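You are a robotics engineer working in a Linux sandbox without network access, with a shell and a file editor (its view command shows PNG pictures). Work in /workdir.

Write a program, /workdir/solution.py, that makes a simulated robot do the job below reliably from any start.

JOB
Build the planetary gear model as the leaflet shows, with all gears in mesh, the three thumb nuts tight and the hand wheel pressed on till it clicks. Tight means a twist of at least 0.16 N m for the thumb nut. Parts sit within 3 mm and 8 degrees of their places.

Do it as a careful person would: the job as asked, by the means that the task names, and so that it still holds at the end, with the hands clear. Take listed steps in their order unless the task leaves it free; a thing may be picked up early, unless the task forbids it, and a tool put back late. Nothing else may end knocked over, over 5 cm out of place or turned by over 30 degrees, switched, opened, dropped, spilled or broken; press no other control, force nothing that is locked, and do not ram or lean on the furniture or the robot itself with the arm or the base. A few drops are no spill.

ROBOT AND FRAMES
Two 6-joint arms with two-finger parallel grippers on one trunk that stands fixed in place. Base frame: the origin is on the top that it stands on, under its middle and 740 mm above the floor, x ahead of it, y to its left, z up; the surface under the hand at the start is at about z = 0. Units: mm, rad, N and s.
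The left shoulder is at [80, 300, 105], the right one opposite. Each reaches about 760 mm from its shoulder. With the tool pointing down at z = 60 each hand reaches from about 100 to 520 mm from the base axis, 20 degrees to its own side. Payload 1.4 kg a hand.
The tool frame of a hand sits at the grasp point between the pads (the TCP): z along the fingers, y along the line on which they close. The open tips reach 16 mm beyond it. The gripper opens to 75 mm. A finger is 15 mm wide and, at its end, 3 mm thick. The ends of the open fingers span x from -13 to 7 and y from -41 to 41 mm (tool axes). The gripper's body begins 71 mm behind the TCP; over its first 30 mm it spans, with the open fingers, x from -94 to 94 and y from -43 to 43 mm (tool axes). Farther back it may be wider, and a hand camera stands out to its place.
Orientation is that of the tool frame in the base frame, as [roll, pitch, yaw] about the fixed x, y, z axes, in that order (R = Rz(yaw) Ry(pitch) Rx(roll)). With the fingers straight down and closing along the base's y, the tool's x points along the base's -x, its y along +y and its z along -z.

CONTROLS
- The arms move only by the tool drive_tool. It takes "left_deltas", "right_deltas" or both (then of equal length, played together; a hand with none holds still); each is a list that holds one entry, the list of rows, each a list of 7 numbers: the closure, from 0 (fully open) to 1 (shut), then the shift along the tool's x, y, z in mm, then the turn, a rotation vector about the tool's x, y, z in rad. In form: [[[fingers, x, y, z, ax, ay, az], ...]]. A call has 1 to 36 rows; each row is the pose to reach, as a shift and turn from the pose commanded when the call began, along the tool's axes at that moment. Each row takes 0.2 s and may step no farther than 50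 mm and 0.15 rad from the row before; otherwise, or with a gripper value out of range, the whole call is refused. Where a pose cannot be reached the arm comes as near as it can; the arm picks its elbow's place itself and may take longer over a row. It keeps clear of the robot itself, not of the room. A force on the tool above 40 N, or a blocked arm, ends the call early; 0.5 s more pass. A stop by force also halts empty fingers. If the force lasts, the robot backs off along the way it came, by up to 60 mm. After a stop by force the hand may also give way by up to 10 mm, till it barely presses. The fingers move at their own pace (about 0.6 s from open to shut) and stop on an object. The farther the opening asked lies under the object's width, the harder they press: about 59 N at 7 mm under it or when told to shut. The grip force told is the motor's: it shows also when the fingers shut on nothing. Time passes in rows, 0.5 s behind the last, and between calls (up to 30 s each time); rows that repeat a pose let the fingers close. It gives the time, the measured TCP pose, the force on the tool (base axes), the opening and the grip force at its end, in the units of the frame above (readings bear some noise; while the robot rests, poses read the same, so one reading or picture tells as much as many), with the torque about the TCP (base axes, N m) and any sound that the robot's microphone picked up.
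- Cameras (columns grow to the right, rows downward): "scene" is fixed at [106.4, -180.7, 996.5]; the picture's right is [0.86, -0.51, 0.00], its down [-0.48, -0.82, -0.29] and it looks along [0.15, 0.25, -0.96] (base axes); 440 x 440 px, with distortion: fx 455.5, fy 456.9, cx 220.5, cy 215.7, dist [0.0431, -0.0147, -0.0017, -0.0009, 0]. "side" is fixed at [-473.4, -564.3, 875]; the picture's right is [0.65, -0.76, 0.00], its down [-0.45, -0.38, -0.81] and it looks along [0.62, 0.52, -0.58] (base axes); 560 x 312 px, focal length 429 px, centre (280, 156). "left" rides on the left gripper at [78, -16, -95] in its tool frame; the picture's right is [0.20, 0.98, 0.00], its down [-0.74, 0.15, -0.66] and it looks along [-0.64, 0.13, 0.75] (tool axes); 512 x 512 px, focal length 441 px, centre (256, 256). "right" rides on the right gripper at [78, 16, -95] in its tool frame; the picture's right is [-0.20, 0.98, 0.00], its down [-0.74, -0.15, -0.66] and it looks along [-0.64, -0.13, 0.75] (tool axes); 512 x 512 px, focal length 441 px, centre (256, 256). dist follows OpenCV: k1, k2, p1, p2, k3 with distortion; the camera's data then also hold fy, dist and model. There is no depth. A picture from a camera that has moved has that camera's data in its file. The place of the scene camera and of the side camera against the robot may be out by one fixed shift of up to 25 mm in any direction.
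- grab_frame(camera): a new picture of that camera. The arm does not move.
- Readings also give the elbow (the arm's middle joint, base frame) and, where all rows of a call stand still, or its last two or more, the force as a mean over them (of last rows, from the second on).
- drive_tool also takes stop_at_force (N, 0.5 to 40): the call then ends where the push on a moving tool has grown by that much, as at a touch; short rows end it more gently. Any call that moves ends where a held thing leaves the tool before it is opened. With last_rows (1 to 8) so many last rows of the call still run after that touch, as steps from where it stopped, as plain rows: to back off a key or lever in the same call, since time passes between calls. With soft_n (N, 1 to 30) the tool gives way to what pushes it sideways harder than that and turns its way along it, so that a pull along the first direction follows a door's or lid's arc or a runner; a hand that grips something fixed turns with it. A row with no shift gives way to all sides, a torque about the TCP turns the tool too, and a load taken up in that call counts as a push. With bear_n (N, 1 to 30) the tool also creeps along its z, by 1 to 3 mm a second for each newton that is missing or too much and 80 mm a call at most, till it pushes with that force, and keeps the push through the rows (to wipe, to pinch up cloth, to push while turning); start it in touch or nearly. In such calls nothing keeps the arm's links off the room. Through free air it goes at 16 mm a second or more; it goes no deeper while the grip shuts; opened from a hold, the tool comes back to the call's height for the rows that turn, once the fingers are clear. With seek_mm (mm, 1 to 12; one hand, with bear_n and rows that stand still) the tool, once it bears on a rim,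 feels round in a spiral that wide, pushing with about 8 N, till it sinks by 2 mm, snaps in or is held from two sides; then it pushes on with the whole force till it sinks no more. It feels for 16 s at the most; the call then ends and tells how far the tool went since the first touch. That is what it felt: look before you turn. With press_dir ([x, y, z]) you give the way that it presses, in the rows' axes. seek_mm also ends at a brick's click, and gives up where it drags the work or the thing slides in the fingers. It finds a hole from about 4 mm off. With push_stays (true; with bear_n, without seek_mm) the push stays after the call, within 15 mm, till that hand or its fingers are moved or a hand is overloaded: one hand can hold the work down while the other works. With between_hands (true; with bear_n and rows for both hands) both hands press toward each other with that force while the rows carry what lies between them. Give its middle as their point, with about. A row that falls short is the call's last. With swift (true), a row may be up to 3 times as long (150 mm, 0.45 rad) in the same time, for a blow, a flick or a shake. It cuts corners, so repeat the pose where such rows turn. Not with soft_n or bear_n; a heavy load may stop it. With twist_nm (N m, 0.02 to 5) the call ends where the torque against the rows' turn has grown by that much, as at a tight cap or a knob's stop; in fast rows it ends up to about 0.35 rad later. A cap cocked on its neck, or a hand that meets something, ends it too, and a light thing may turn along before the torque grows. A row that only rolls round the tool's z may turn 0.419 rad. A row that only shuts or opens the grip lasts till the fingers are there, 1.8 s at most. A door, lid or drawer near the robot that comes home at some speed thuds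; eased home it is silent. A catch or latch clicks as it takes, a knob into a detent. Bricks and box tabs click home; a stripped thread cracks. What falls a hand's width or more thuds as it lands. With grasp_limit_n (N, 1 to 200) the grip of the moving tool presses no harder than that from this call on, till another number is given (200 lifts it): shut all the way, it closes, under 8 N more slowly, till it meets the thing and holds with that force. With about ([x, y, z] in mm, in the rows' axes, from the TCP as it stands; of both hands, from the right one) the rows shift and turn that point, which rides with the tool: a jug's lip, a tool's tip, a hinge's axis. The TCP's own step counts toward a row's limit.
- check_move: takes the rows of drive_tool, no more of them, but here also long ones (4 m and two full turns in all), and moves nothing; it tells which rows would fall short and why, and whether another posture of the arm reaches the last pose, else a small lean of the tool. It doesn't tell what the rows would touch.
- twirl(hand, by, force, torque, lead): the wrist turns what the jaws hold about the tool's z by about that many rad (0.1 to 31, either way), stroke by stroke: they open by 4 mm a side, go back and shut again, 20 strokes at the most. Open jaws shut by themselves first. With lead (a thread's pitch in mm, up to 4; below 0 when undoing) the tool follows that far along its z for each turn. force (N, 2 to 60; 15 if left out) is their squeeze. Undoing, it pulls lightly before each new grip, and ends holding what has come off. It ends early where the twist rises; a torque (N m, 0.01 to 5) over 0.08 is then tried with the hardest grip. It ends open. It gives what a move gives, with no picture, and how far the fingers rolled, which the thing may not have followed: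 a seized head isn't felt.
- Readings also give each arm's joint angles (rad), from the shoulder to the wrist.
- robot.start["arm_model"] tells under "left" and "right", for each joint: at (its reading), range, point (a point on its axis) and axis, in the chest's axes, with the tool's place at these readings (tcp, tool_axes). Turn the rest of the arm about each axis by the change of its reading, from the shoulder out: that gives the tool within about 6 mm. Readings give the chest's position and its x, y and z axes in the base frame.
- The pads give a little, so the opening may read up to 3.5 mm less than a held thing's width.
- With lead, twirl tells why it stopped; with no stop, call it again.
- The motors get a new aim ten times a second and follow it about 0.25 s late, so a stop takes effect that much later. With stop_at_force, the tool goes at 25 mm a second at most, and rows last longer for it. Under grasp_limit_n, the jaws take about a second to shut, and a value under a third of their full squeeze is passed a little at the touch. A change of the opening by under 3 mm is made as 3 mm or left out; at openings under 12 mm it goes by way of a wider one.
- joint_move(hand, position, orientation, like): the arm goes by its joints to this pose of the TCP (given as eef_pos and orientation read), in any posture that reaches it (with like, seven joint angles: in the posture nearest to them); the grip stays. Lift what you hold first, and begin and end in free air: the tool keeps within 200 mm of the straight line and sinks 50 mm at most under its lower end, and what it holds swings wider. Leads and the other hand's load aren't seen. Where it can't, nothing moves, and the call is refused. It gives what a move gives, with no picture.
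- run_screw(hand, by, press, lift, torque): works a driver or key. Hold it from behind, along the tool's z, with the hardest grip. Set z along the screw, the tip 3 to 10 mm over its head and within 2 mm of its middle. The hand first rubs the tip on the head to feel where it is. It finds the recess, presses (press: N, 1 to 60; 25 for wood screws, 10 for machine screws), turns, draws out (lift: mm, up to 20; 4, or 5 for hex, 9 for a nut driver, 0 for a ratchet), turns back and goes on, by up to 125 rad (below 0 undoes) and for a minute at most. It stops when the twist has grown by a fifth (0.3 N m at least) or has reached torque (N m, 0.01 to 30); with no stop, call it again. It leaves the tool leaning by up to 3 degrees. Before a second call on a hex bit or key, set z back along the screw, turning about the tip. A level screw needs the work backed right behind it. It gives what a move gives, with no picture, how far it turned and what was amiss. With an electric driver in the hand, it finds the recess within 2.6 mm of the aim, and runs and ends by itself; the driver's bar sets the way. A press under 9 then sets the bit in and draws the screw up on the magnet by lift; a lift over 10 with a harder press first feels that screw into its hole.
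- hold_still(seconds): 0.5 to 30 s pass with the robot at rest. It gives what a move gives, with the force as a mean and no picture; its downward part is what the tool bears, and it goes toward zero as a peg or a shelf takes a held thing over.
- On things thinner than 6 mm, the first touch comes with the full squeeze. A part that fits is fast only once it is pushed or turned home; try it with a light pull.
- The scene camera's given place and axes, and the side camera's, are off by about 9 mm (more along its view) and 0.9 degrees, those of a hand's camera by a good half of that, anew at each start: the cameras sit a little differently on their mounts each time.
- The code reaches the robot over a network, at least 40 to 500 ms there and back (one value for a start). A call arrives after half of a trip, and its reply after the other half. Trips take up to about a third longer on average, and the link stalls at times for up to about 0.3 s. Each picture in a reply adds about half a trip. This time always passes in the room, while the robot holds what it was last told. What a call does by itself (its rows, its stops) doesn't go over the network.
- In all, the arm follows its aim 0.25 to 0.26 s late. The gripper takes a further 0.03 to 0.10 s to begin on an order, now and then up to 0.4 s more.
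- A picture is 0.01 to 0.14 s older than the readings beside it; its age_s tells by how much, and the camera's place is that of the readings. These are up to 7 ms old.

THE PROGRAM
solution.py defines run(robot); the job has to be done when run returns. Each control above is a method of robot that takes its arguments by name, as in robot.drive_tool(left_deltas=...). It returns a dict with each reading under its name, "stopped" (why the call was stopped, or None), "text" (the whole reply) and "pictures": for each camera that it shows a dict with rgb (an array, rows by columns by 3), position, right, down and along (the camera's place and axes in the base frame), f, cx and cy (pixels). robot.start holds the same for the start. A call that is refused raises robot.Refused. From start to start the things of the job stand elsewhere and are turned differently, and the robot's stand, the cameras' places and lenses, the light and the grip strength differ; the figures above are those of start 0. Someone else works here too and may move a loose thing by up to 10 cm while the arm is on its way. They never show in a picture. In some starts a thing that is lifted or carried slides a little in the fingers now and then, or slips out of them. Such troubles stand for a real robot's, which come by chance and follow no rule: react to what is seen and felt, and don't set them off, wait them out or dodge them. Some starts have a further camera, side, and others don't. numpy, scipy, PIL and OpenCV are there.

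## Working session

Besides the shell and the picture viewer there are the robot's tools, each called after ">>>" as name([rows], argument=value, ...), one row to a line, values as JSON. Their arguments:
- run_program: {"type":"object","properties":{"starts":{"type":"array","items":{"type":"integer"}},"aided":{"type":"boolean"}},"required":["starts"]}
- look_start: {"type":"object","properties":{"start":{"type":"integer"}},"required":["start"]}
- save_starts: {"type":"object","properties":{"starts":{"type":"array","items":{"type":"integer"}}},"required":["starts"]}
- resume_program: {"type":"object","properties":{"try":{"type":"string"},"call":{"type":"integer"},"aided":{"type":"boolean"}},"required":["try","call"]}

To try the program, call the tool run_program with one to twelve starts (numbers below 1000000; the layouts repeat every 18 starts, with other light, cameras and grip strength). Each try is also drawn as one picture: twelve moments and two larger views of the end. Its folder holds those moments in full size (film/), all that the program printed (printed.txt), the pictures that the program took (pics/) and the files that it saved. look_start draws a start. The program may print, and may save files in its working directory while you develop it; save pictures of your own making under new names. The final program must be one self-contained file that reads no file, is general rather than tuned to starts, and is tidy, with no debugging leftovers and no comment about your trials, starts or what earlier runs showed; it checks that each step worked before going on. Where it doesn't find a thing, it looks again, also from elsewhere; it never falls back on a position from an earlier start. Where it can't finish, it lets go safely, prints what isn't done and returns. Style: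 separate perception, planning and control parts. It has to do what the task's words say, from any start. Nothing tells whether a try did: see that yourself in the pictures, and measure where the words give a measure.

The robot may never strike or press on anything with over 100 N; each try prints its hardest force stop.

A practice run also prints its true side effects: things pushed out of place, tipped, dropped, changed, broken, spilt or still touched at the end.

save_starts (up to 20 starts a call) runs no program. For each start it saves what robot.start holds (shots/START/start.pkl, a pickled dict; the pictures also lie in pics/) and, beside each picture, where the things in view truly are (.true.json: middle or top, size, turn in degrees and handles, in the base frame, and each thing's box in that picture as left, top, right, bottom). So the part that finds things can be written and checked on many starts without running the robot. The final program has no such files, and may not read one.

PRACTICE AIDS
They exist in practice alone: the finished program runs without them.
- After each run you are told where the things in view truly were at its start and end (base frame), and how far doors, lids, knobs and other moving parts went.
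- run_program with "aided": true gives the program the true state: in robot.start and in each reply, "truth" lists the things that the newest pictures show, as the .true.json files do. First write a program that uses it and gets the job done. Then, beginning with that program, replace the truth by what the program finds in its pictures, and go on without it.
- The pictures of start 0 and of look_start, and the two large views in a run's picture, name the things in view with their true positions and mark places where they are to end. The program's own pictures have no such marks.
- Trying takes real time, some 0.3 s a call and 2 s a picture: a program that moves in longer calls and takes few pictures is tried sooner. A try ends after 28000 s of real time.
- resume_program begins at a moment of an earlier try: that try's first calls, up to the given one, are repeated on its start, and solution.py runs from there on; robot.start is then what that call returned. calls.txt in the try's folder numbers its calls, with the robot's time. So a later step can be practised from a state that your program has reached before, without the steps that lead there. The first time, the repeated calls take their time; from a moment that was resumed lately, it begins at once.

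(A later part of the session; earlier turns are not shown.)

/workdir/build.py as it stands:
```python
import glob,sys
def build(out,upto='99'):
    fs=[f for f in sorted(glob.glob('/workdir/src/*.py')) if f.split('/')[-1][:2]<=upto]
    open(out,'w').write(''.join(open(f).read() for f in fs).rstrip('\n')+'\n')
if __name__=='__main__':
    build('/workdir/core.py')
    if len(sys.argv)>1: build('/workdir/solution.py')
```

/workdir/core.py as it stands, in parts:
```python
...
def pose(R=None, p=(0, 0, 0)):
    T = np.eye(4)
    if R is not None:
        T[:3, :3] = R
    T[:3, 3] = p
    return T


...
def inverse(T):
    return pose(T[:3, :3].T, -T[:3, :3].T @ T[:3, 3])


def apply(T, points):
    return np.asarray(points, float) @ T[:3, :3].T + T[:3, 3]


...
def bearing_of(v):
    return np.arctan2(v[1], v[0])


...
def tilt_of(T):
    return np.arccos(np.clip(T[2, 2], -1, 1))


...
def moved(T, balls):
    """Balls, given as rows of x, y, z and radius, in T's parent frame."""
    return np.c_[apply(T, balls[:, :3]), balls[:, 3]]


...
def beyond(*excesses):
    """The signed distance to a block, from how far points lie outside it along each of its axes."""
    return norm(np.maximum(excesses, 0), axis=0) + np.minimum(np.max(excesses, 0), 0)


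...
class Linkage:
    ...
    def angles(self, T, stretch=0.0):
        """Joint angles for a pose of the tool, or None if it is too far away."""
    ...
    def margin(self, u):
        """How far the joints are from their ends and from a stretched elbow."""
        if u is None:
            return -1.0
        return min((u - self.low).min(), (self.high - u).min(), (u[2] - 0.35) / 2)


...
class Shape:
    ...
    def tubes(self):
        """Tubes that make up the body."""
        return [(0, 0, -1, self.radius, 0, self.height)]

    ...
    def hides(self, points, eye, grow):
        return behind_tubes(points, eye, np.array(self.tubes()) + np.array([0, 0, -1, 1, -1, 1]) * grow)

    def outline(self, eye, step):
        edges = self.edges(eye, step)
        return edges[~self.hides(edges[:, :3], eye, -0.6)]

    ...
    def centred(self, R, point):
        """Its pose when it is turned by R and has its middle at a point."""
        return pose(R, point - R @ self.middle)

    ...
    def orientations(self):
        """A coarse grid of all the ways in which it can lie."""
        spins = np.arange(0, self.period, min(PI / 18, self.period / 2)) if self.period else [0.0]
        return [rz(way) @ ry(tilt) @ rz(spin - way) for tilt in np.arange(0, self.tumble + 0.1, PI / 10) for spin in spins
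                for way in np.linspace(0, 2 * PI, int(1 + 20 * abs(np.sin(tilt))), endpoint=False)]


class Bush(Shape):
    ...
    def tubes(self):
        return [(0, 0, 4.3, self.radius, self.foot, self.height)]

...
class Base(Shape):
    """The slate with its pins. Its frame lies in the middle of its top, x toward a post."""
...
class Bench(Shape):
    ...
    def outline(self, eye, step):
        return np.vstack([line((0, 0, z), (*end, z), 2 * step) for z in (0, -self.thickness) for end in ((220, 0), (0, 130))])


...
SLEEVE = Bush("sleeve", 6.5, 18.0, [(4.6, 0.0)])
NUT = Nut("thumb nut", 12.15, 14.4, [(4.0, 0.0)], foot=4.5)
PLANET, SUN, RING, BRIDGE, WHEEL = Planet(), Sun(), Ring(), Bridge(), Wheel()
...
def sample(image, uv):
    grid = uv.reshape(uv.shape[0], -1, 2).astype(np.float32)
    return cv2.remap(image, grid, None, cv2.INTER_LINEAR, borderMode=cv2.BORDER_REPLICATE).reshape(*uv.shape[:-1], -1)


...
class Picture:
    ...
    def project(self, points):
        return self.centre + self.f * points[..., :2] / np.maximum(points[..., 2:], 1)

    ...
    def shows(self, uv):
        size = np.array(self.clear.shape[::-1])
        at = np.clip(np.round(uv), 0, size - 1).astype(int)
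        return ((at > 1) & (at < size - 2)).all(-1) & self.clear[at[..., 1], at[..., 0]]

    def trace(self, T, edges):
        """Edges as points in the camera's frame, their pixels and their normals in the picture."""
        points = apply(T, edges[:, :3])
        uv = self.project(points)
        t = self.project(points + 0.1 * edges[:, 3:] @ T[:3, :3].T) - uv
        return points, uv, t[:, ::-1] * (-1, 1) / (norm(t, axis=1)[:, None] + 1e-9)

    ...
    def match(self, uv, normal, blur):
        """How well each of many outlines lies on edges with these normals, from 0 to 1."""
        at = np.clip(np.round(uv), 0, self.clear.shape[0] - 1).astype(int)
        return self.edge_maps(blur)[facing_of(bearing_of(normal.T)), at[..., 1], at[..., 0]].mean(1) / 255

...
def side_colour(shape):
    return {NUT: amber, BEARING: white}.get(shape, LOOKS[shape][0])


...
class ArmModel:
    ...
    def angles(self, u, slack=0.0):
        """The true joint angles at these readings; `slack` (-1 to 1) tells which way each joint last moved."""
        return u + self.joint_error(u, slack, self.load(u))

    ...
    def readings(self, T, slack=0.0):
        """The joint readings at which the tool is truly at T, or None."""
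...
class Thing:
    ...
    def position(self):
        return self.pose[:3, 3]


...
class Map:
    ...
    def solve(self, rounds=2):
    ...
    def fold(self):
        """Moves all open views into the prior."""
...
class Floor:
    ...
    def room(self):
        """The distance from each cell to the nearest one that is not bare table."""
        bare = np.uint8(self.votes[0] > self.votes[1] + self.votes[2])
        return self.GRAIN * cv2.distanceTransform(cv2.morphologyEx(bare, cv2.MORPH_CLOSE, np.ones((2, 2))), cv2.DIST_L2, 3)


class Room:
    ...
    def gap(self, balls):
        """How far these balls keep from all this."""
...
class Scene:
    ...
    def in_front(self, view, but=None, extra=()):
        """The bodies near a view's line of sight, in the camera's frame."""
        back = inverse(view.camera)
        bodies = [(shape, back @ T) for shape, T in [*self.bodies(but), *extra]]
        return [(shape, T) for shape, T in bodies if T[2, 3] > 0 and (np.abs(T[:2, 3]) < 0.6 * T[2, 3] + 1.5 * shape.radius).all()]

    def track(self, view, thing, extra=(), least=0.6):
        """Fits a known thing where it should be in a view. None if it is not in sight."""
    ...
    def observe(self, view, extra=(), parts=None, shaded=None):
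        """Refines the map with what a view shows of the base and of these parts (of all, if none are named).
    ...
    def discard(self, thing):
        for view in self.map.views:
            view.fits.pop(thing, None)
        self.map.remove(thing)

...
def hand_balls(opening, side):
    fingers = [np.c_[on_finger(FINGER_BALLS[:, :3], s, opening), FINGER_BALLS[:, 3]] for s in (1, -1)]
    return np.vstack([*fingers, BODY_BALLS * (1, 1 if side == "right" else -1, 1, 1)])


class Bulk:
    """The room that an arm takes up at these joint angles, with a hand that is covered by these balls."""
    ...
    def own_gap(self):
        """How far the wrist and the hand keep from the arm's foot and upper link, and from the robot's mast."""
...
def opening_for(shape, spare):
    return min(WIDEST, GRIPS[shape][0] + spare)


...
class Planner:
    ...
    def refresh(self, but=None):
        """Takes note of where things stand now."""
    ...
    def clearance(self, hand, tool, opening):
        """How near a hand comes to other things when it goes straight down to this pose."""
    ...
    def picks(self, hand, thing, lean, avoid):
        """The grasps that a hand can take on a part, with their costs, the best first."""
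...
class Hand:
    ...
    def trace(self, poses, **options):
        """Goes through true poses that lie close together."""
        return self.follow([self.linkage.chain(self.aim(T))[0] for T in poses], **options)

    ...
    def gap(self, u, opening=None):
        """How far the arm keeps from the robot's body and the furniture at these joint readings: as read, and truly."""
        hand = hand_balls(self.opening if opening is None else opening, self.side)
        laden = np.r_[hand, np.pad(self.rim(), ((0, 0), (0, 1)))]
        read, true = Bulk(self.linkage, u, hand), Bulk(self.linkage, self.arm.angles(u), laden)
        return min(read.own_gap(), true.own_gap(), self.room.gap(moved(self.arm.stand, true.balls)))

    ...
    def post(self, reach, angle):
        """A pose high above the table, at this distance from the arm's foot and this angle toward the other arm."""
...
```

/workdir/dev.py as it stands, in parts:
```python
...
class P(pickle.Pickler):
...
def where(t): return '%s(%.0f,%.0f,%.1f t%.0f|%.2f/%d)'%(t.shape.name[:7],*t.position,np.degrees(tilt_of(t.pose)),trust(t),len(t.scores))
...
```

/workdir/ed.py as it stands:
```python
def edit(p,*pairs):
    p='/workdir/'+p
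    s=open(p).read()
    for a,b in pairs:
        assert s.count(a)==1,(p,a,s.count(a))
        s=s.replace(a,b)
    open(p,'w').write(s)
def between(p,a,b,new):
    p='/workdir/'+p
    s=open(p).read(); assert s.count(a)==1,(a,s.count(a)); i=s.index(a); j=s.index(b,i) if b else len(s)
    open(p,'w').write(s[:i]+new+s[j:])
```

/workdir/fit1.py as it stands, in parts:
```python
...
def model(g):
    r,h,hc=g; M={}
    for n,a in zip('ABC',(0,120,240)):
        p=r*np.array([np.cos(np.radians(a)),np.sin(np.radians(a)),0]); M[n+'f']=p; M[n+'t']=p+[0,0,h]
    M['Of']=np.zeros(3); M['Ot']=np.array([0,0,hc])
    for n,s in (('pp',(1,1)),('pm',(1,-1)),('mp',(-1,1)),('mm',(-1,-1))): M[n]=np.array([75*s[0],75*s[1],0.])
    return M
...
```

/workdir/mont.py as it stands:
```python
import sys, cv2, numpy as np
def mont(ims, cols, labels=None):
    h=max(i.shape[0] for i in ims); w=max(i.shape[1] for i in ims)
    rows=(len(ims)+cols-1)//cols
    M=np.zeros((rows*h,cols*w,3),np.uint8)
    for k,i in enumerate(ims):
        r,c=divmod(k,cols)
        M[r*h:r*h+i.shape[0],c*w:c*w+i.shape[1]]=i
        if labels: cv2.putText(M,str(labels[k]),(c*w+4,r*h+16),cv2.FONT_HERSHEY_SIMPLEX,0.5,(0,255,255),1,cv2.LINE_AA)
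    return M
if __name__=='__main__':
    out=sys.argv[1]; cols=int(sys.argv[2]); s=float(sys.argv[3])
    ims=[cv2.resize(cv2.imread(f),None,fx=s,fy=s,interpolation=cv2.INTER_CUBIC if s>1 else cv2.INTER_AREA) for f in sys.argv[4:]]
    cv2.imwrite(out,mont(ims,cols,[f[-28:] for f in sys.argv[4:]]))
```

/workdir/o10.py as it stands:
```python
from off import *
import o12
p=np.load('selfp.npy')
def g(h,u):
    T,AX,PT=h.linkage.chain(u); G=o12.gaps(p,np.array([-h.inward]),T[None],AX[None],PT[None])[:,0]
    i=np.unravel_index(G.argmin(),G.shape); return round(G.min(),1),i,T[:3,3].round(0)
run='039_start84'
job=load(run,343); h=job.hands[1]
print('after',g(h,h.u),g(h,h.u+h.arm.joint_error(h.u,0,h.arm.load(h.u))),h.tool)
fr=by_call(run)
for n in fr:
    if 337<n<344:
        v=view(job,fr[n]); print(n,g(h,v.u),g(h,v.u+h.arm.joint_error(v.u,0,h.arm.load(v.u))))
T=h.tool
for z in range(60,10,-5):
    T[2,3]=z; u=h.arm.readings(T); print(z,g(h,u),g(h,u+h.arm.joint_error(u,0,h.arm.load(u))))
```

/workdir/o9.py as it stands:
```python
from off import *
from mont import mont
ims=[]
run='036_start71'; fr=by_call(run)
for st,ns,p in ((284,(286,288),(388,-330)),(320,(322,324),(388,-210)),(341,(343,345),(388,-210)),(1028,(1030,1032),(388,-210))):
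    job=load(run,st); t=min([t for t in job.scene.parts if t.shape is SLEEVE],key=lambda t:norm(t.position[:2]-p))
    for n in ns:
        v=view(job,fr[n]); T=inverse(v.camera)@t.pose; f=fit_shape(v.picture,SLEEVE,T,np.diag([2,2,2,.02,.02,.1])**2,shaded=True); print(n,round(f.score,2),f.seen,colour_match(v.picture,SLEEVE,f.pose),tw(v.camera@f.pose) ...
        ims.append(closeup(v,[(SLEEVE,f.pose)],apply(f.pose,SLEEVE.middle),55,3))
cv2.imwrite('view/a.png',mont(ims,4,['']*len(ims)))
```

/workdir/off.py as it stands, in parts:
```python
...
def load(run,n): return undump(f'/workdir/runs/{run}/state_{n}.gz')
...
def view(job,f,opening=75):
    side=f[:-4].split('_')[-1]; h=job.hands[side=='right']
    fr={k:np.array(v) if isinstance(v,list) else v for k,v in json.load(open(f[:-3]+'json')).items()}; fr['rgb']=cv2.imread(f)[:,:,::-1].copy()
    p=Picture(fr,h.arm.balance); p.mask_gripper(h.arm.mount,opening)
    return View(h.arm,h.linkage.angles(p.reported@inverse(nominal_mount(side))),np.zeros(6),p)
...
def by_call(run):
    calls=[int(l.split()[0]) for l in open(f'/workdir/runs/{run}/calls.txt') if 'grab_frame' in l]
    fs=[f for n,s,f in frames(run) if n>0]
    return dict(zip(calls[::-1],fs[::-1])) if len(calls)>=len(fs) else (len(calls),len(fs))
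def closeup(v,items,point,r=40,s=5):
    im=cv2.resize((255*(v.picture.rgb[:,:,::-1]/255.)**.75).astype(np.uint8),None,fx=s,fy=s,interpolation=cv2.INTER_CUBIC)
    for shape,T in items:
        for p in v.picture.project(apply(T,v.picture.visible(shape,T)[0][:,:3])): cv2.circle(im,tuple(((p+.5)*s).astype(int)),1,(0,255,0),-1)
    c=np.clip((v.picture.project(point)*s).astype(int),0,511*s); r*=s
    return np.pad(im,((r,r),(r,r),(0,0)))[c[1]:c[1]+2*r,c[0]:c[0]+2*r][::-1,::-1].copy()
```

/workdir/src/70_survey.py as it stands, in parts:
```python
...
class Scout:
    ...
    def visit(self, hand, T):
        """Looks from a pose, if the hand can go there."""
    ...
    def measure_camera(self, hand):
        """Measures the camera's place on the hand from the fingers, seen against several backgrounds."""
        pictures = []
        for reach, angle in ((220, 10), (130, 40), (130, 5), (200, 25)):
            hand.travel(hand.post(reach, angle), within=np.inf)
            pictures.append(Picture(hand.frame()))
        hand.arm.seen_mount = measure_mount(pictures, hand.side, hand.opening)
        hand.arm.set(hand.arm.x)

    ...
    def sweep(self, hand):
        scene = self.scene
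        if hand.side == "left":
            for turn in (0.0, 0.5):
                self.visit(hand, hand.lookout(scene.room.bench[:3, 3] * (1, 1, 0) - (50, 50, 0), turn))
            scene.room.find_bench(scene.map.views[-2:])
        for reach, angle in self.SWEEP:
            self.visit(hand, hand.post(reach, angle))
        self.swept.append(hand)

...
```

```bash
cd /workdir && python3 - <<'EOF'
from ed import *
edit('src/70_survey.py',('''            self.visit(hand, hand.post(reach, angle))
        self.swept''','''            self.visit(hand, next(filter(hand.can_go, (hand.post(reach + more, angle) for more in (0, 20, 40, 60))), None))
        self.swept'''),('(220, 10), (130, 40), (130, 5), (200, 25)','(220, 10), (140, 40), (140, 5), (200, 25)'))
EOF
python3 build.py; cat > o15.py <<'EOF'
from off import *
def why(h,u,o):
    hb=hand_balls(o,h.side); r,t=Bulk(h.linkage,u,hb),Bulk(h.linkage,h.arm.angles(u),hb); B=moved(h.arm.stand,t.balls)
    g=[h.room.gap(B[k:k+1]) for k in range(len(B))]; k=int(np.argmin(g))
    return 'own %.0f/%.0f room %.0f ball %d/%d %s margin %.2f'%(r.own_gap(),t.own_gap(),g[k],k,len(B),B[k].round(),h.linkage.margin(u))
if __name__=='__main__':
  for run,n,shape in (('039_start72',132,NUT),('039_start72',132,PLANET),('039_start84',129,PLANET),('039_start86',116,PLANET),('036_start64',185,SLEEVE)):
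    job=load(run,n); P=job.planner
    for t in [t for t in job.scene.parts if t.shape is shape]:
        P.refresh(t); print(run,where(t))
        h=job.hands[int(t.position[1]<100)]
        for lean in (0,.2,.4,.6,-.2,-.4):
            for c,g in P.picks(h,t,lean,[])[:1]:
                T=t.pose@g; o=opening_for(shape,10); print('   ',lean,'%.1f'%c,'hd %.0f'%np.degrees(bearing_of(-T[:3,0])),'clear %.1f'%P.clearance(h,T,o),why(h,h.arm.readings(T),o))
EOF
python3 o15.py
```

```text
039_start72 thumb n(457,-116,5.8 t0|1.37/7)
    0 1.2 hd 105 clear 31.2 own 166/166 room 40 ball 58/124 [ 477. -109.   14.    0.] margin 0.32
    0.2 1.5 hd 60 clear 29.2 own 166/166 room 37 ball 105/124 [503. -72. 112.  22.] margin 0.37
    0.4 2.1 hd 15 clear 37.4 own 166/166 room 48 ball 105/124 [ 501. -123.  122.   22.] margin 0.54
    0.6 3.0 hd 15 clear 31.6 own 164/164 room 58 ball 6/124 [459. -98.  20.   0.] margin 0.67
    -0.2 1.8 hd -75 clear 30.6 own 166/166 room 41 ball 5/124 [ 478. -112.   14.    0.] margin 0.40
    -0.4 2.6 hd -75 clear 23.3 own 166/166 room 41 ball 7/124 [ 478. -115.   13.    0.] margin 0.41
039_start72 thumb n(514,-228,0.1 t0|2.27/10)
    0 1.2 hd -75 clear 64.0 own 166/166 room 58 ball 106/124 [ 511. -142.  130.   16.] margin 0.26
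    0.2 1.3 hd -15 clear 52.6 own 166/166 room 85 ball 121/124 [ 584. -219.  220.   40.] margin 0.31
    0.4 2.0 hd -15 clear 34.6 own 166/166 room 93 ball 48/124 [ 498. -194.   88.   16.] margin 0.47
    0.6 3.0 hd -30 clear 26.8 own 166/166 room 85 ball 48/124 [ 495. -184.   82.   16.] margin 0.56
    -0.2 1.7 hd -90 clear 47.8 own 166/166 room 68 ball 106/124 [ 533. -169.  145.   16.] margin 0.32
    -0.4 2.4 hd -90 clear 29.1 own 166/166 room 91 ball 120/124 [ 517. -338.  235.   50.] margin 0.33
039_start72 thumb n(323,-227,4.5 t33|2.17/11)
    0.6 7.6 hd -54 clear 1.8 own 112/111 room 117 ball 122/124 [  21. -307.  362.   55.] margin 0.57
    -0.4 7.3 hd 131 clear 4.4 own 97/97 room 101 ball 122/124 [   1. -323.  355.   55.] margin 0.06
039_start72 planet (278,425,6.1 t0|1.71/7)
    0 0.5 hd -14 clear 21.9 own 106/101 room 87 ball 48/124 [293. 460.  89.  16.] margin 0.65
    0.2 1.2 hd 16 clear 19.9 own 68/63 room 69 ball 52/124 [330. 467. 105.  22.] margin 0.82
    0.4 2.2 hd 46 clear 23.0 own 78/68 room 71 ball 52/124 [289. 473. 116.  22.] margin 0.64
    0.6 3.4 hd 76 clear 24.4 own 115/107 room 99 ball 105/124 [309. 438. 124.  22.] margin 0.59
    -0.2 1.3 hd -14 clear 18.3 own 113/112 room 87 ball 48/124 [308. 456.  88.  16.] margin 0.49
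    -0.4 2.3 hd -74 clear 13.8 own 135/131 room 117 ball 1/124 [304. 443.  13.   0.] margin 0.70
039_start72 planet (277,532,4.7 t12|1.15/5)
    0 4.7 hd 139 clear 54.6 own 166/166 room 12 ball 101/124 [298. 582.  86.  16.] margin 0.41
    -0.2 5.0 hd 141 clear 36.8 own 166/166 room 20 ball 94/124 [305. 578.  58.   0.] margin 0.38
    -0.4 4.1 hd -73 clear 26.9 own 160/159 room 10 ball 41/124 [322. 548.  60.   0.] margin 0.26
039_start72 planet (280,353,6.2 t0|2.06/7)
    0 0.5 hd 46 clear 20.2 own 105/97 room 109 ball 52/124 [316. 427.  90.  22.] margin 0.65
    0.2 1.2 hd 46 clear 18.6 own 87/79 room 123 ball 52/124 [304. 414. 105.  22.] margin 0.74
    0.4 2.3 hd -44 clear 23.0 own 79/72 room 148 ball 48/124 [288. 398.  88.  16.] margin 0.66
    0.6 3.6 hd 76 clear 21.4 own 106/98 room 170 ball 52/124 [261. 378. 124.  22.] margin 0.63
    -0.2 1.2 hd -44 clear 26.8 own 108/108 room 139 ball 121/124 [405. 301. 181.  40.] margin 0.55
    -0.4 2.2 hd -74 clear 21.2 own 121/116 room 153 ball 121/124 [379. 236. 160.  40.] margin 0.59
039_start84 planet (230,400,6.0 t0|1.35/8)
    0 0.5 hd 75 clear 28.2 own 88/84 room 112 ball 121/124 [296. 481. 202.  40.] margin 0.64
    0.2 1.2 hd 75 clear 32.3 own 76/72 room 129 ball 52/124 [222. 465. 105.  22.] margin 0.65
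    0.4 2.4 hd 75 clear 29.1 own 68/64 room 149 ball 52/124 [217. 446. 117.  22.] margin 0.55
    0.6 3.6 hd 75 clear 21.5 own 66/61 room 170 ball 52/124 [211. 425. 124.  22.] margin 0.45
    -0.2 1.3 hd -45 clear 26.9 own 97/94 room 143 ball 121/124 [351. 359. 184.  40.] margin 0.58
    -0.4 2.2 hd -75 clear 26.7 own 82/80 room 158 ball 121/124 [326. 294. 166.  40.] margin 0.62
039_start84 planet (231,472,5.9 t0|1.06/5)
    0 0.6 hd 15 clear 20.6 own 78/77 room 68 ball 52/124 [299. 517.  91.  22.] margin 0.64
    0.2 1.2 hd 75 clear 38.5 own 98/94 room 61 ball 105/124 [272. 524. 105.  22.] margin 0.80
    0.4 2.2 hd 75 clear 35.2 own 84/79 room 80 ball 105/124 [266. 505. 117.  22.] margin 0.64
    0.6 3.5 hd 75 clear 31.1 own 75/70 room 101 ball 105/124 [261. 484. 124.  22.] margin 0.49
    -0.2 1.3 hd -15 clear 21.4 own 110/111 room 89 ball 48/124 [260. 502.  88.  16.] margin 0.53
    -0.4 2.3 hd 134 clear 26.7 own 97/93 room 65 ball 121/124 [181. 613. 163.  40.] margin 0.60
039_start84 planet (251,572,5.4 t16|0.61/3)
    -0.4 4.6 hd -72 clear 45.4 own 164/164 room 13 ball 1/124 [275. 593.   9.   0.] margin 0.08
039_start86 planet (304,323,5.8 t15|1.55/5)
    -0.4 2.9 hd -102 clear 42.3 own 108/116 room 11 ball 107/124 [306. 367. 147.  20.] margin 0.47
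039_start86 planet (300,222,6.0 t0|1.87/6)
    0 0.5 hd -15 clear 27.9 own 84/88 room 84 ball 48/124 [314. 256.  90.  16.] margin 0.58
    0.2 1.1 hd -15 clear 36.6 own 60/65 room 81 ball 48/124 [299. 260.  90.  16.] margin 0.77
    0.4 2.2 hd 15 clear 45.9 own 74/78 room 77 ball 52/124 [332. 257. 117.  22.] margin 0.66
    0.6 3.5 hd -45 clear 37.5 own 45/55 room 65 ball 48/124 [298. 276.  82.  16.] margin 0.48
    -0.2 1.3 hd -75 clear 33.8 own 117/126 room 81 ball 106/124 [267. 276. 146.  16.] margin 0.47
    -0.4 2.2 hd -105 clear 26.7 own 130/139 room 91 ball 106/124 [291. 259. 156.  16.] margin 0.52
039_start86 planet (355,131,5.8 t0|1.89/8)
    0 0.7 hd 12 clear 20.3 own 166/166 room 80 ball 105/124 [435. 122.  91.  22.] margin 0.48
    0.2 1.2 hd -18 clear 19.9 own 144/148 room 101 ball 52/124 [419. 136. 105.  22.] margin 0.65
    0.4 2.2 hd -18 clear 24.2 own 120/126 room 123 ball 52/124 [400. 142. 117.  22.] margin 0.76
    0.6 3.4 hd -18 clear 27.5 own 104/111 room 127 ball 7/124 [369. 155.  15.   0.] margin 0.72
    -0.2 1.6 hd -138 clear 22.1 own 163/164 room 115 ball 1/124 [380. 116.  10.   0.] margin 0.41
    -0.4 2.3 hd -138 clear 21.9 own 162/162 room 116 ball 1/124 [380. 117.  13.   0.] margin 0.51
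036_start64 sleeve(212,-189,7.0 t89|0.45/7)
```

```bash
cd /workdir && cat lg.sh; ls runs/039_start73/state_* | sed 's/.*state_//;s/.gz//' | sort -n | tr '\n' ' '; ./lg.sh 039_start73 170 | sed -n '/sleeve on post/,$p' | head -50; cat o12.py | head -50; grep -n "def orientations" -B2 -A22 src/20_shapes.py; grep -n "^SLEEVE" -A3 src/20_shapes.py
```

```text
#!/bin/bash
grep -v '  move\|\] look\|  grip\|  press\| held\|mounted\|  turn \|confirm\|  ->' runs/$1/log.txt | cut -c1-${2:-200}
138 166 197 231 270 295 317 329 350 379 410 431 466 495 501 527 547 565 572 593 614 1079 1256 1278 1488 1510 1688 2161 2163 2358 2429 [501] ===== sleeve on post 1  t=800 cpu=91 real=1208 mem=313
[501] take right sleeve(393,-229,6.2 t0|2.60/19) cost 3.3  tilt 0.20
[527]  ONPIN sleeve z 14.34 (seat 15) 0.54 seen 0.43
[527] ===== sleeve on post 1 placed z 14.34 t=844 cpu=93 real=1281 mem=313
[527] ===== sleeve on post 2  t=844 cpu=93 real=1281 mem=313
[527] take right sleeve(393,-169,6.0 t0|3.53/22) cost 3.1  tilt 0.20
[547]  ONPIN sleeve z 14.67 (seat 15) 0.56 seen 0.55
[547] ===== sleeve on post 2 placed z 14.67 t=876 cpu=95 real=1344 mem=313
[547] ===== sleeve on post 3  t=876 cpu=95 real=1344 mem=313
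[547] take right sleeve(393,-109,5.9 t0|3.53/18) cost 2.8  tilt 0.00
[565] TROUBLE ('the right hand cannot reach a pose',) <- build advance bring mount align settle move aim
sleeve on post 3: the right hand cannot reach a pose
[565] ##### recover sleeve on post 3 None t=901 cpu=96 real=1366 mem=313
[570] set_down [ 185.78 -178.19    0.21] 0.9517575556389013
[572] TROUBLE ('the sleeve has slipped from the fingers', array([ 194.47, -188.1 ,   56.43])) <- build recover set_down travel follow note
sleeve on post 3: the sleeve has slipped from the fingers
[572] ##### recover sleeve on post 3 [ 194.47 -188.1    56.43] t=914 cpu=96 real=1380 mem=313
[576] search (array([ 194.47, -188.1 ,   56.43]), (0.0, 0.8, -0.8)) ['sleeve']
[593] ##### recovered bridge(414,203,20.3 t0|4.35/17) hand wh(421,-392,-0.1 t0|1.73/5) sleeve(228,-225,-0.2 t0|0.30/5) spacer(494,56,26.1 t46|0.04/10) thumb n(452,-109,5.
[593] ===== sleeve on post 3  t=946 cpu=101 real=1408 mem=313
[601] take right sleeve(228,-225,-0.2 t0|0.30/5) cost 2.4  tilt 0.00
[614] TROUBLE ('the sleeve has slipped from the fingers', array([303.14, -29.14, 116.91])) <- build advance bring mount travel follow note
sleeve on post 3: the sleeve has slipped from the fingers
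[614] ##### recover sleeve on post 3 [303.14 -29.14 116.91] t=968 cpu=102 real=1424 mem=313
[621]  ONPIN sleeve None 0.13 seen 0.54
[623]  ONPIN sleeve None 0.17 seen 0.52
[625]  ONPIN sleeve None 0.07 seen 0.56
[625] search (array([303.14, -29.14, 116.91]), (0.0, 0.8, -0.8)) ['sleeve']
[1079] !! drive_tool stopped in row 6 (right hand): the arm was blocked; the commanded pose is now the measured one []
[1079] TEXT drive_tool ['the right forearm leant on something, up to 30 N', 'stops so far: 1'] ['stopped', 'text', 'time', "right joints allow a turn about the tool's z o
sleeve on post 3: the right hand was stopped on its way: stopped in row 6 (right hand): the arm was blocked; the commanded pose is now the measured one
[1079] ##### recover sleeve on post 3 None t=1789 cpu=217 real=2121 mem=313
[1086]  ONPIN sleeve None 0.13 seen 0.50
[1088]  ONPIN sleeve None 0.17 seen 0.51
[1090]  ONPIN sleeve None 0.08 seen 0.52
[1090] search (None, (0.0,)) ['sleeve']
[1256] ##### recovered bridge(414,203,20.0 t0|16.23/61) hand wh(422,-391,-0.2 t0|6.42/19) sleeve(73,-225,8.8 t82|0.04/2) thumb n(452,-109,5.7 t0|11.75/76) thumb n(452,-16
[1256] ===== sleeve on post 3  t=2100 cpu=258 real=2366 mem=313
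[1278] TROUBLE ('no sleeve is within reach',) <- build advance bring choose
sleeve on post 3: no sleeve is within reach
[1278] ##### recover sleeve on post 3 None t=2100 cpu=258 real=2372 mem=313
[1284]  ONPIN sleeve None 0.12 seen 0.50
[1286]  ONPIN sleeve None 0.22 seen 0.53
[1288]  ONPIN sleeve None 0.08 seen 0.53
[1288] search (None, (0.0,)) ['sleeve']
[1488] ##### recovered bridge(414,203,20.0 t0|19.03/71) hand wh(422,-391,-0.2 t0|8.14/24) sleeve(73,-225,8.8 t82|0.04/2) thumb n(452,-109,5.7 t0|14.24/94) thumb n(452,-16
[1488] ===== sleeve on post 3  t=2472 cpu=307 real=2683 mem=313
[1510] TROUBLE ('no sleeve is within reach',) <- build advance bring choose
sleeve on post 3: no sleeve is within reach
[1510] ##### recover sleeve on post 3 None t=2472 cpu=307 real=2689 mem=313
from off import *
from scipy.optimize import least_squares
y,c,side,T,AX,PT,U=pickle.load(open('self_all.pkl','rb'))
def seg(p,a,b):
    d=b-a; t=np.clip(((p-a)*d).sum(-1)/(d*d).sum(-1),0,1); return norm(p-a-t[...,None]*d,axis=-1)
PAIR=np.array([[-3,36,8,8],[-15,40,-25,16],[-5,50,-62,15],[-45,50,-72,15],[-78,45,-78,18]],float)
ONE=np.array([[82,-18,-104,16],[30,-5,-125,18],[-44,0,-110,42],[-44,0,-165,40]],float)
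def gaps(p,side=side,T=T,AX=AX,PT=PT):
    A=p[:20].reshape(5,4); B=p[20:36].reshape(4,4); m=p[36:41]; r=p[41:]
    S=np.r_[A,A*(1,-1,1,1),B]
    loc=np.repeat(S[None,:,:3],len(side),0); loc[:,:,1]*=side[:,None]
    P=loc@T[:,:3,:3].transpose(0,2,1)+T[:,None,:3,3]
    motor=PT[:,4]+m[0]*AX[:,4]+m[1]*(PT[:,3]-PT[:,4])/74
    P=np.concatenate([P,motor[:,None],(PT[:,3]+m[4]*AX[:,4])[:,None]],1); R=np.r_[S[:,3],m[2],m[3]]
    f=PT[:,None,0]; out=(PT[:,None,1]-f)/20
    G=[seg(P,f*(1,1,0),f*(1,1,0)+r[8]*UP)-r[0],seg(P,f+r[9]*out+r[11]*UP-r[10]*AX[:,None,1],f+r[9]*out+r[11]*UP+r[10]*AX[:,None,1])-r[1],seg(P,PT[:,None,1],PT[:,None,2])-r[2],
       seg(P,np.zeros(3),r[4]*UP)-r[3],seg(P,np.array([r[7],0,r[12]]),np.array([r[6],0,500]))-r[5]]
    q=P-f*(1,1,0); q=np.abs(q)-r[13:16]; G.append(norm(np.maximum(q,0),axis=-1)+np.minimum(q.max(-1),0))
    return np.array(G)-R
if __name__=='__main__':
  p0=np.r_[PAIR.ravel(),ONE.ravel(),65,10,42,45,0, 50,45,35,46,70,30,-200,0,60,20,15,0,100,45,115,70]
  w=np.full(len(p0),1/20.); w[-10]=1/100
  p=p0
  for sc in (6,2.5):
    def res(p):
        g=gaps(p); g=-sc/2*np.log(np.exp(-np.clip(g,-60,200)*2/sc).sum((0,2)))
        return np.r_[np.sqrt(np.logaddexp(0,-np.where(y,g,-g)/sc)+1e-9),(p-p0)*w]
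    p=least_squares(res,p,loss='soft_l1',max_nfev=18).x
    g=gaps(p).min((0,2)); print(sc,'err',((g>0)!=y).sum(),'bad with gap>3,6,10',[int((~y&(g>k)).sum()) for k in (3,6,10)],'ok with gap<-3,-6,-10',[int((y&(g<-k)).sum()) for k in (3,6,10)])
  print(p[:36].reshape(9,4).round(0),p[36:41].round(0),p[41:].round(1)); np.save('selfp.npy',p)
  G=gaps(p); k=G.transpose(1,0,2).reshape(len(y),-1).argmin(1)[~y]; print(np.bincount(k,minlength=96).reshape(6,16))
  for i in np.where(~y&(g>10))[0][:25]: print(side[i],U[i].round(2),T[i,:3,3].round(0),round(g[i]))
111-        return apply(T, self.hull)[:, 2].min()
112-
113:    def orientations(self):
114-        """A coarse grid of all the ways in which it can lie."""
115-        spins = np.arange(0, self.period, min(PI / 18, self.period / 2)) if self.period else [0.0]
116-        return [rz(way) @ ry(tilt) @ rz(spin - way) for tilt in np.arange(0, self.tumble + 0.1, PI / 10) for spin in spins
117-                for way in np.linspace(0, 2 * PI, int(1 + 20 * abs(np.sin(tilt))), endpoint=False)]
118-
119-
120-class Bush(Shape):
121-    """A round part with a bore and like ends. `circles` (radius, depth) are seen on its faces."""
122-
123-    def __init__(self, name, radius, height, circles, foot=0.0, levels=Shape.levels):
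124-        self.name, self.radius, self.height = name, radius, height
125-        self.circles, self.foot, self.levels = circles, foot, levels
126-
127-    def tubes(self):
128-        return [(0, 0, 4.3, self.radius, self.foot, self.height)]
129-
130-    def edges(self, eye, step):
131-        r, h = self.radius, self.height
132-        faces = [arc(r, h - depth if eye[2] > h else depth, step) for r, depth in self.circles if not 0 < eye[2] < h]
133-        return np.vstack([rim(r, h, step, eye, 1), rim(r, self.foot, step, eye, -1),
134-                          flanks(r, self.foot + 0.5, h - 0.5, step, eye), *faces])
135-
306:SLEEVE = Bush("sleeve", 6.5, 18.0, [(4.6, 0.0)])
307-NUT = Nut("thumb nut", 12.15, 14.4, [(4.0, 0.0)], foot=4.5)
308-PLANET, SUN, RING, BRIDGE, WHEEL = Planet(), Sun(), Ring(), Bridge(), Wheel()
309-
```

```bash
cd /workdir && ls runs/039_start73 | grep -v state_; grep -l start73 *.py; grep -h -A14 start73 o9.py o10.py o11.py o8.py 2>/dev/null | head -50; sed -n '/^class Shape/,/^class Bush/p' src/20_shapes.py | head -75; sed -n '/^class Base/,/^SPACER/p' src/20_shapes.py
```

```text
calls.txt
film
film.png
log.txt
ov
pics
printed.txt
solution.py
class Shape:
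    name = ""
    radius = height = 0.0
    period = 0.0            # the turn that maps it onto itself; 0 if it is round
    levels = (0.0, 6.0)     # heights at which it may rest: table and parts board
    face = None             # height of the face by which it is found, if not the top
    foot = 0.0              # height at which its full width begins
    tumble = PI / 2         # how far it can lie from upright; past a right angle only if its two ends differ
    dark = False            # whether it is darker than anything behind it
    crank = 0.0             # the height of a handle that stands somewhere on its top

    def tubes(self):
        """Tubes that make up the body."""
        return [(0, 0, -1, self.radius, 0, self.height)]

    def edges(self, eye, step):
        raise NotImplementedError

    def plainness(self, eye):
        """How well its outline shows from this side, against that of other shapes."""
        return 1.0

    def steady_edges(self, eye, step):
        """The edges that stay where they are when the part turns on its seat."""
        return self.edges(eye, step)

    def hides(self, points, eye, grow):
        return behind_tubes(points, eye, np.array(self.tubes()) + np.array([0, 0, -1, 1, -1, 1]) * grow)

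    def outline(self, eye, step):
        edges = self.edges(eye, step)
        return edges[~self.hides(edges[:, :3], eye, -0.6)]

    def against_background(self, edges, eye):
        """Those of these edges that do not have the part itself behind them."""
        return edges[~self.hides(edges[:, :3], -10 * eye, -0.6)]

    @cached_property
    def hull(self):
        """Points on the outside of the body."""
        return np.vstack([arc(r, z, r / 3, centre=(x, y))[:, :3] for x, y, _, r, *ends in self.tubes() for z in ends])

    @property
    def middle(self):
        return (self.foot + self.height) / 2 * UP

    def centred(self, R, point):
        """Its pose when it is turned by R and has its middle at a point."""
        return pose(R, point - R @ self.middle)

    def lowest(self, T):
        return apply(T, self.hull)[:, 2].min()

    def orientations(self):
        """A coarse grid of all the ways in which it can lie."""
        spins = np.arange(0, self.period, min(PI / 18, self.period / 2)) if self.period else [0.0]
        return [rz(way) @ ry(tilt) @ rz(spin - way) for tilt in np.arange(0, self.tumble + 0.1, PI / 10) for spin in spins
                for way in np.linspace(0, 2 * PI, int(1 + 20 * abs(np.sin(tilt))), endpoint=False)]


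class Bush(Shape):
class Base(Shape):
    """The slate with its pins. Its frame lies in the middle of its top, x toward a post."""
    name, radius, height, period, levels = "base", 75.0, 0.0, 2 * PI, (25.0,)
    bevel, shank, thread, post_top, thread_foot, pin_top = 1.35, 3.75, 4.03, 51.0, 36.4, 28.0
    posts = [36.0 * ray(k * 2 * PI / 3) for k in range(3)]

    def __init__(self):
        self.mounted = []       # (shape, pose) of the parts that are on it

    def tubes(self):
        pins = [(*p[:2], -1, self.shank, 0, self.post_top - 1) for p in self.posts] + [(0, 0, -1, self.shank, 0, self.pin_top - 2)]
        return pins + [(*apply(T, (x, y, 0))[:2], inner, outer, z0 + T[2, 3], z1 + T[2, 3])
                       for shape, T in self.mounted for x, y, inner, outer, z0, z1 in shape.tubes()]

    def edges(self, eye, step):
        edges = []
        for k in range(4):
            R = rz(k * PI / 2)
            reach, z = (self.radius, -self.bevel) if eye @ R[:, 0] - self.radius + eye[2] > 0 else (self.radius - self.bevel, 0)
            edges.append(line(R @ (reach, -73, z), R @ (reach, 73, z), 2 * step))
        for c in (p[:2] for p in self.posts):
            edges += [flanks(self.shank, 2, self.thread_foot - 1, 2 * step, eye, c), near_arc(self.shank, 0, step, eye, c),
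                      flanks(self.thread, self.thread_foot + 1, self.post_top - 2, step, eye, c),
                      near_arc(self.thread, self.thread_foot, step, eye, c), arc(3.0, self.post_top, step, centre=c)]
        edges += [flanks(self.shank, 2, self.pin_top - 3, 2 * step, eye), near_arc(self.shank, 0, step, eye),
                  near_arc(self.shank, self.pin_top - 1.9, step, eye), arc(2.3, self.pin_top, step)]
        for shape, T in self.mounted:
            own = shape.steady_edges(apply(inverse(T), eye), step * (1 if shape is SUN else 2))
            edges.append(np.c_[apply(T, own[:, :3]), own[:, 3:] @ T[:3, :3].T])
        return np.vstack(edges)


class Bench(Shape):
    """The near corner of the wooden bench to the left of the table. Its frame lies on top of that corner."""
    name, radius, period, top, thickness = "bench", 100.0, 2 * PI, 117.0, 32.0

    def outline(self, eye, step):
        return np.vstack([line((0, 0, z), (*end, z), 2 * step) for z in (0, -self.thickness) for end in ((220, 0), (0, 130))])


SPACER = Bush("spacer", 9.08, 8.0, [(4.08, 0.65)], foot=0.15)
```

```bash
cd /workdir && cat > o16.py <<'EOF'
from off import *
from mont import mont
def comb(scene,views,shape,blur=3):
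    cells=np.mgrid[-120:121:16,-120:121:16,12:61:16].reshape(3,-1).T+scene.base.position*(1,1,0)
    within=np.mgrid[-7:8:2,-7:8:2,-7:8:2].reshape(3,-1).T
    sights=[(v.picture,inverse(v.camera),scene.in_front(v),side_colour(shape)(cv2.GaussianBlur(v.picture.image,(0,0),3))) for v in views]
    found=[]; n=0
    for cell in cells:
        points=cell+within; local=apply(inverse(scene.base.pose),points)
        free=beyond(*(np.abs(local[:,:2])-Base.radius).T,local[:,2])>4
        shown=[]
        for pic,back,others,colour in sights:
            P=apply(back,points); uv=pic.project(P); ok=pic.shows(uv)
            for o,place in others: ok&=~o.hides(apply(inverse(place),P),inverse(place)[:3,3],0)
            shown.append(ok); free&=~ok|(sample(np.float32(colour),uv[None])[0].ravel()>0.8)
        free&=np.sum(shown,0)>=3
        if not free.any(): continue
        n+=1; points=points[free]; shown=np.array(shown)[:,free]; best=(0,None)
        for R in shape.orientations():
            total=0
            for (pic,back,others,_),ok in zip(sights,shown):
                if ok.any():
                    T=back@shape.centred(R,cell); eye=inverse(T)[:3,3]
                    _,uv,normal=pic.trace(T,shape.outline(eye,2.5))
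                    moves=pic.project(apply(back,points))-pic.project(apply(back,cell))
                    total=total+ok*pic.match(uv+moves[:,None],normal,blur)
            total=total/(shown.sum(0)+1)
            if total.max()>best[0]: best=total.max(),shape.centred(R,points[total.argmax()])
        found.append(best)
    print('cells',n)
    return sorted(found,key=lambda f:-f[0])
if __name__=='__main__':
    run='039_start73'; job=load(run,614); sc=job.scene; sc.map.fold(); bc=by_call(run)
    views=[view(job,bc[c]) for c in sorted(bc) if 620<c<636]; print([c for c in sorted(bc) if 620<c<636])
    for v in views: sc.observe(v)
    for vs in (views,views[:4]):
        t=time.time(); F=comb(sc,vs,SLEEVE); print(time.time()-t)
        for s,T in F[:8]: print('%.2f'%s,apply(T,SLEEVE.middle).round(),round(np.degrees(tilt_of(T))))
    cv2.imwrite('view/a.png',mont([closeup(v,[(SLEEVE,inverse(v.camera)@T)],apply(inverse(v.camera)@T,SLEEVE.middle),35,3) for s,T in F[:4] for v in views[:6]],6))
EOF
python3 o16.py
```

```text
[621, 623, 625, 628, 630, 632, 634]
cells 185
34.365025997161865
0.35 [363.  15.  37.] 36
0.35 [355.  -1.  43.] 90
0.34 [339.  23.  41.] 54
0.34 [303. -57.  11.] 72
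0.33 [339.  21.  35.] 36
0.33 [317. -13.  35.] 36
0.33 [365.  19.  35.] 36
0.33 [361.   3.  35.] 90
cells 169
21.504128217697144
0.34 [311.   1.  65.] 72
0.34 [367.  15.  41.] 36
0.34 [367.  17.  41.] 36
0.34 [349.  33.  59.] 18
0.34 [365.  17.  43.] 36
0.34 [365.  11.  39.] 36
0.33 [311.  -1.  63.] 72
0.33 [351.  37.  59.] 18
```

View /workdir/view/a.png

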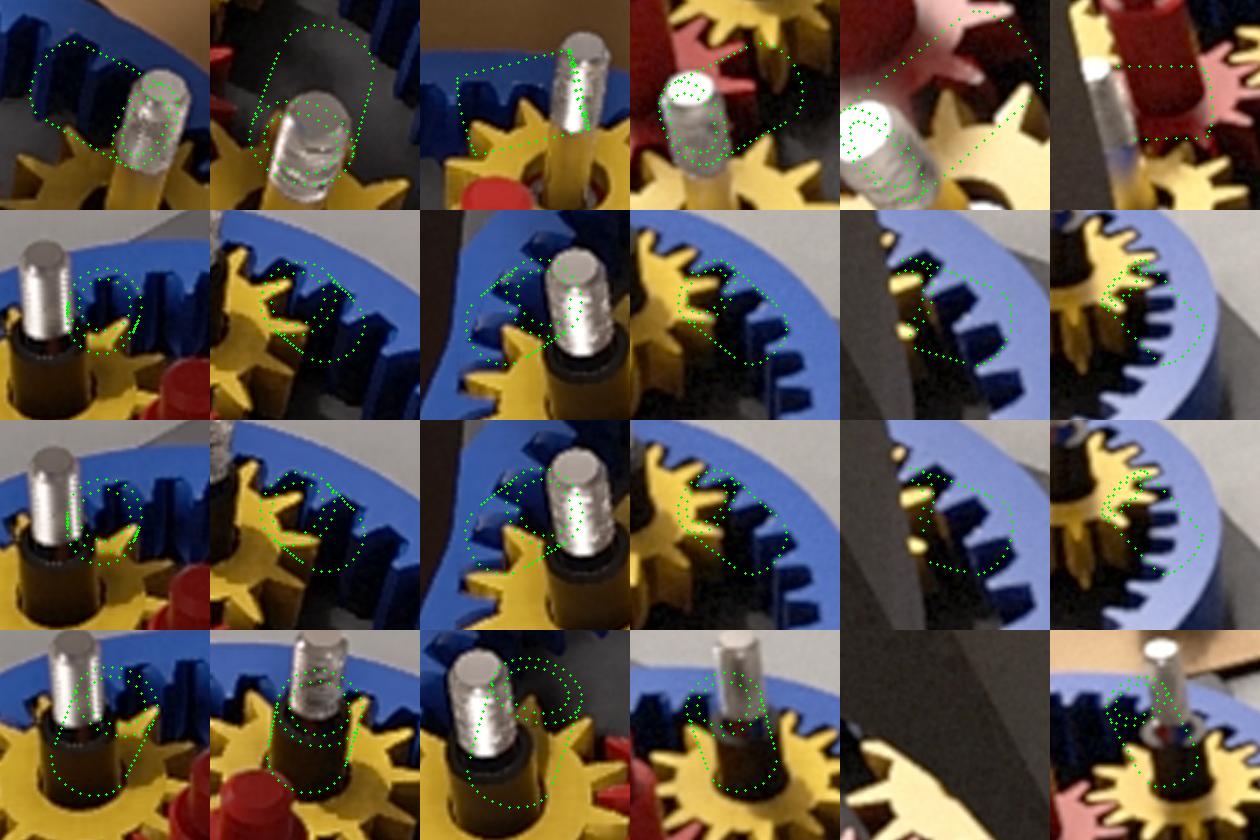

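```bash
cd /workdir && python3 - <<'EOF'
from ed import *
edit('o16.py',("side_colour(shape)(cv2.GaussianBlur(v.picture.image,(0,0),3)))","cv2.GaussianBlur(side_colour(shape)(v.picture.image),(0,0),5))"),
("        shown=[]\n","""        x,y,inner,outer,z0,z1=np.array(scene.model.tubes()).T[:,:,None]; r=np.hypot(local[:,0]-x,local[:,1]-y)
        free&=beyond(np.maximum(r-outer,inner-r),local[:,2]-z1).min(0)>4
        shown=[]
"""),("for s,T in F[:8]: print('%.2f'%s,apply(T,SLEEVE.middle).round(),round(np.degrees(tilt_of(T))))",
"""for s,T in F[:8]:
            t=sc.map.add(SLEEVE,T,(2,2,2,.15,.15,.15))
            for _ in range(2):
                fits={v:sc.track(v,t,least=.5) for v in vs}; fits={v:f for v,f in fits.items() if f}
                for v,f in fits.items():
                    v.fits.pop(t,None)
                    if f.score>.25: v.fits[t]=f
                sc.map.solve(2)
            print('%.2f'%s,apply(T,SLEEVE.middle).round(),round(np.degrees(tilt_of(T))),'->',apply(t.pose,SLEEVE.middle).round(),round(np.degrees(tilt_of(t.pose))),np.round([f.score for f in fits.values()],2)); sc.discard(t)"""))
EOF
python3 o16.py
```

```text
[621, 623, 625, 628, 630, 632, 634]
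cells 127
26.58046579360962
0.34 [303. -57.  11.] 72 -> [304. -56.  11.] 58 [0.31 0.39 0.51 0.37]
0.33 [359.  11.  41.] 36 -> [363.  15.  38.] 40 [0.25 0.36]
0.32 [357.  59.  43.] 54 -> [358.  58.  44.] 54 [0.26 0.12 0.18]
0.32 [337.  17.  41.] 36 -> [339.  22.  35.] 37 []
0.31 [353.  -1.  45.] 90 -> [353.  -2.  42.] 101 [0.32 0.26 0.26 0.19 0.16 0.19 0.13]
0.31 [319. -55.  13.] 90 -> [318. -55.  13.] 100 [0.12 0.61 0.36 0.22 0.34]
0.31 [343.  15.  43.] 90 -> [345.  13.  47.] 92 [0.2  0.13 0.32]
0.30 [347. -35.  35.] 72 -> [346. -36.  37.] 63 [0.19 0.15 0.46]
cells 94
16.136348247528076
0.33 [361.  11.  39.] 36 -> [361.  11.  39.] 36 [0.21 0.18 0.24]
0.33 [355.  -1.  43.] 90 -> [355.  -1.  43.] 90 [0.22 0.21 0.21]
0.32 [357.  59.  43.] 54 -> [357.  59.  43.] 54 [0.21 0.12 0.19]
0.29 [321.  -9.  51.] 90 -> [329. -10.  50.] 87 [0.2  0.16 0.43 0.18]
0.29 [349.   5.  51.] 54 -> [349.   5.  51.] 54 [0.11 0.14 0.22]
0.29 [245.  15.  49.] 90 -> [245.  12.  50.] 79 [0.1  0.03 0.29]
0.29 [321.  -1.  59.] 90 -> [314.  -3.  59.] 120 [0.26 0.21 0.08 0.13]
0.29 [359.   5.  35.] 90 -> [356.   5.  39.] 87 [0.52 0.24]
```

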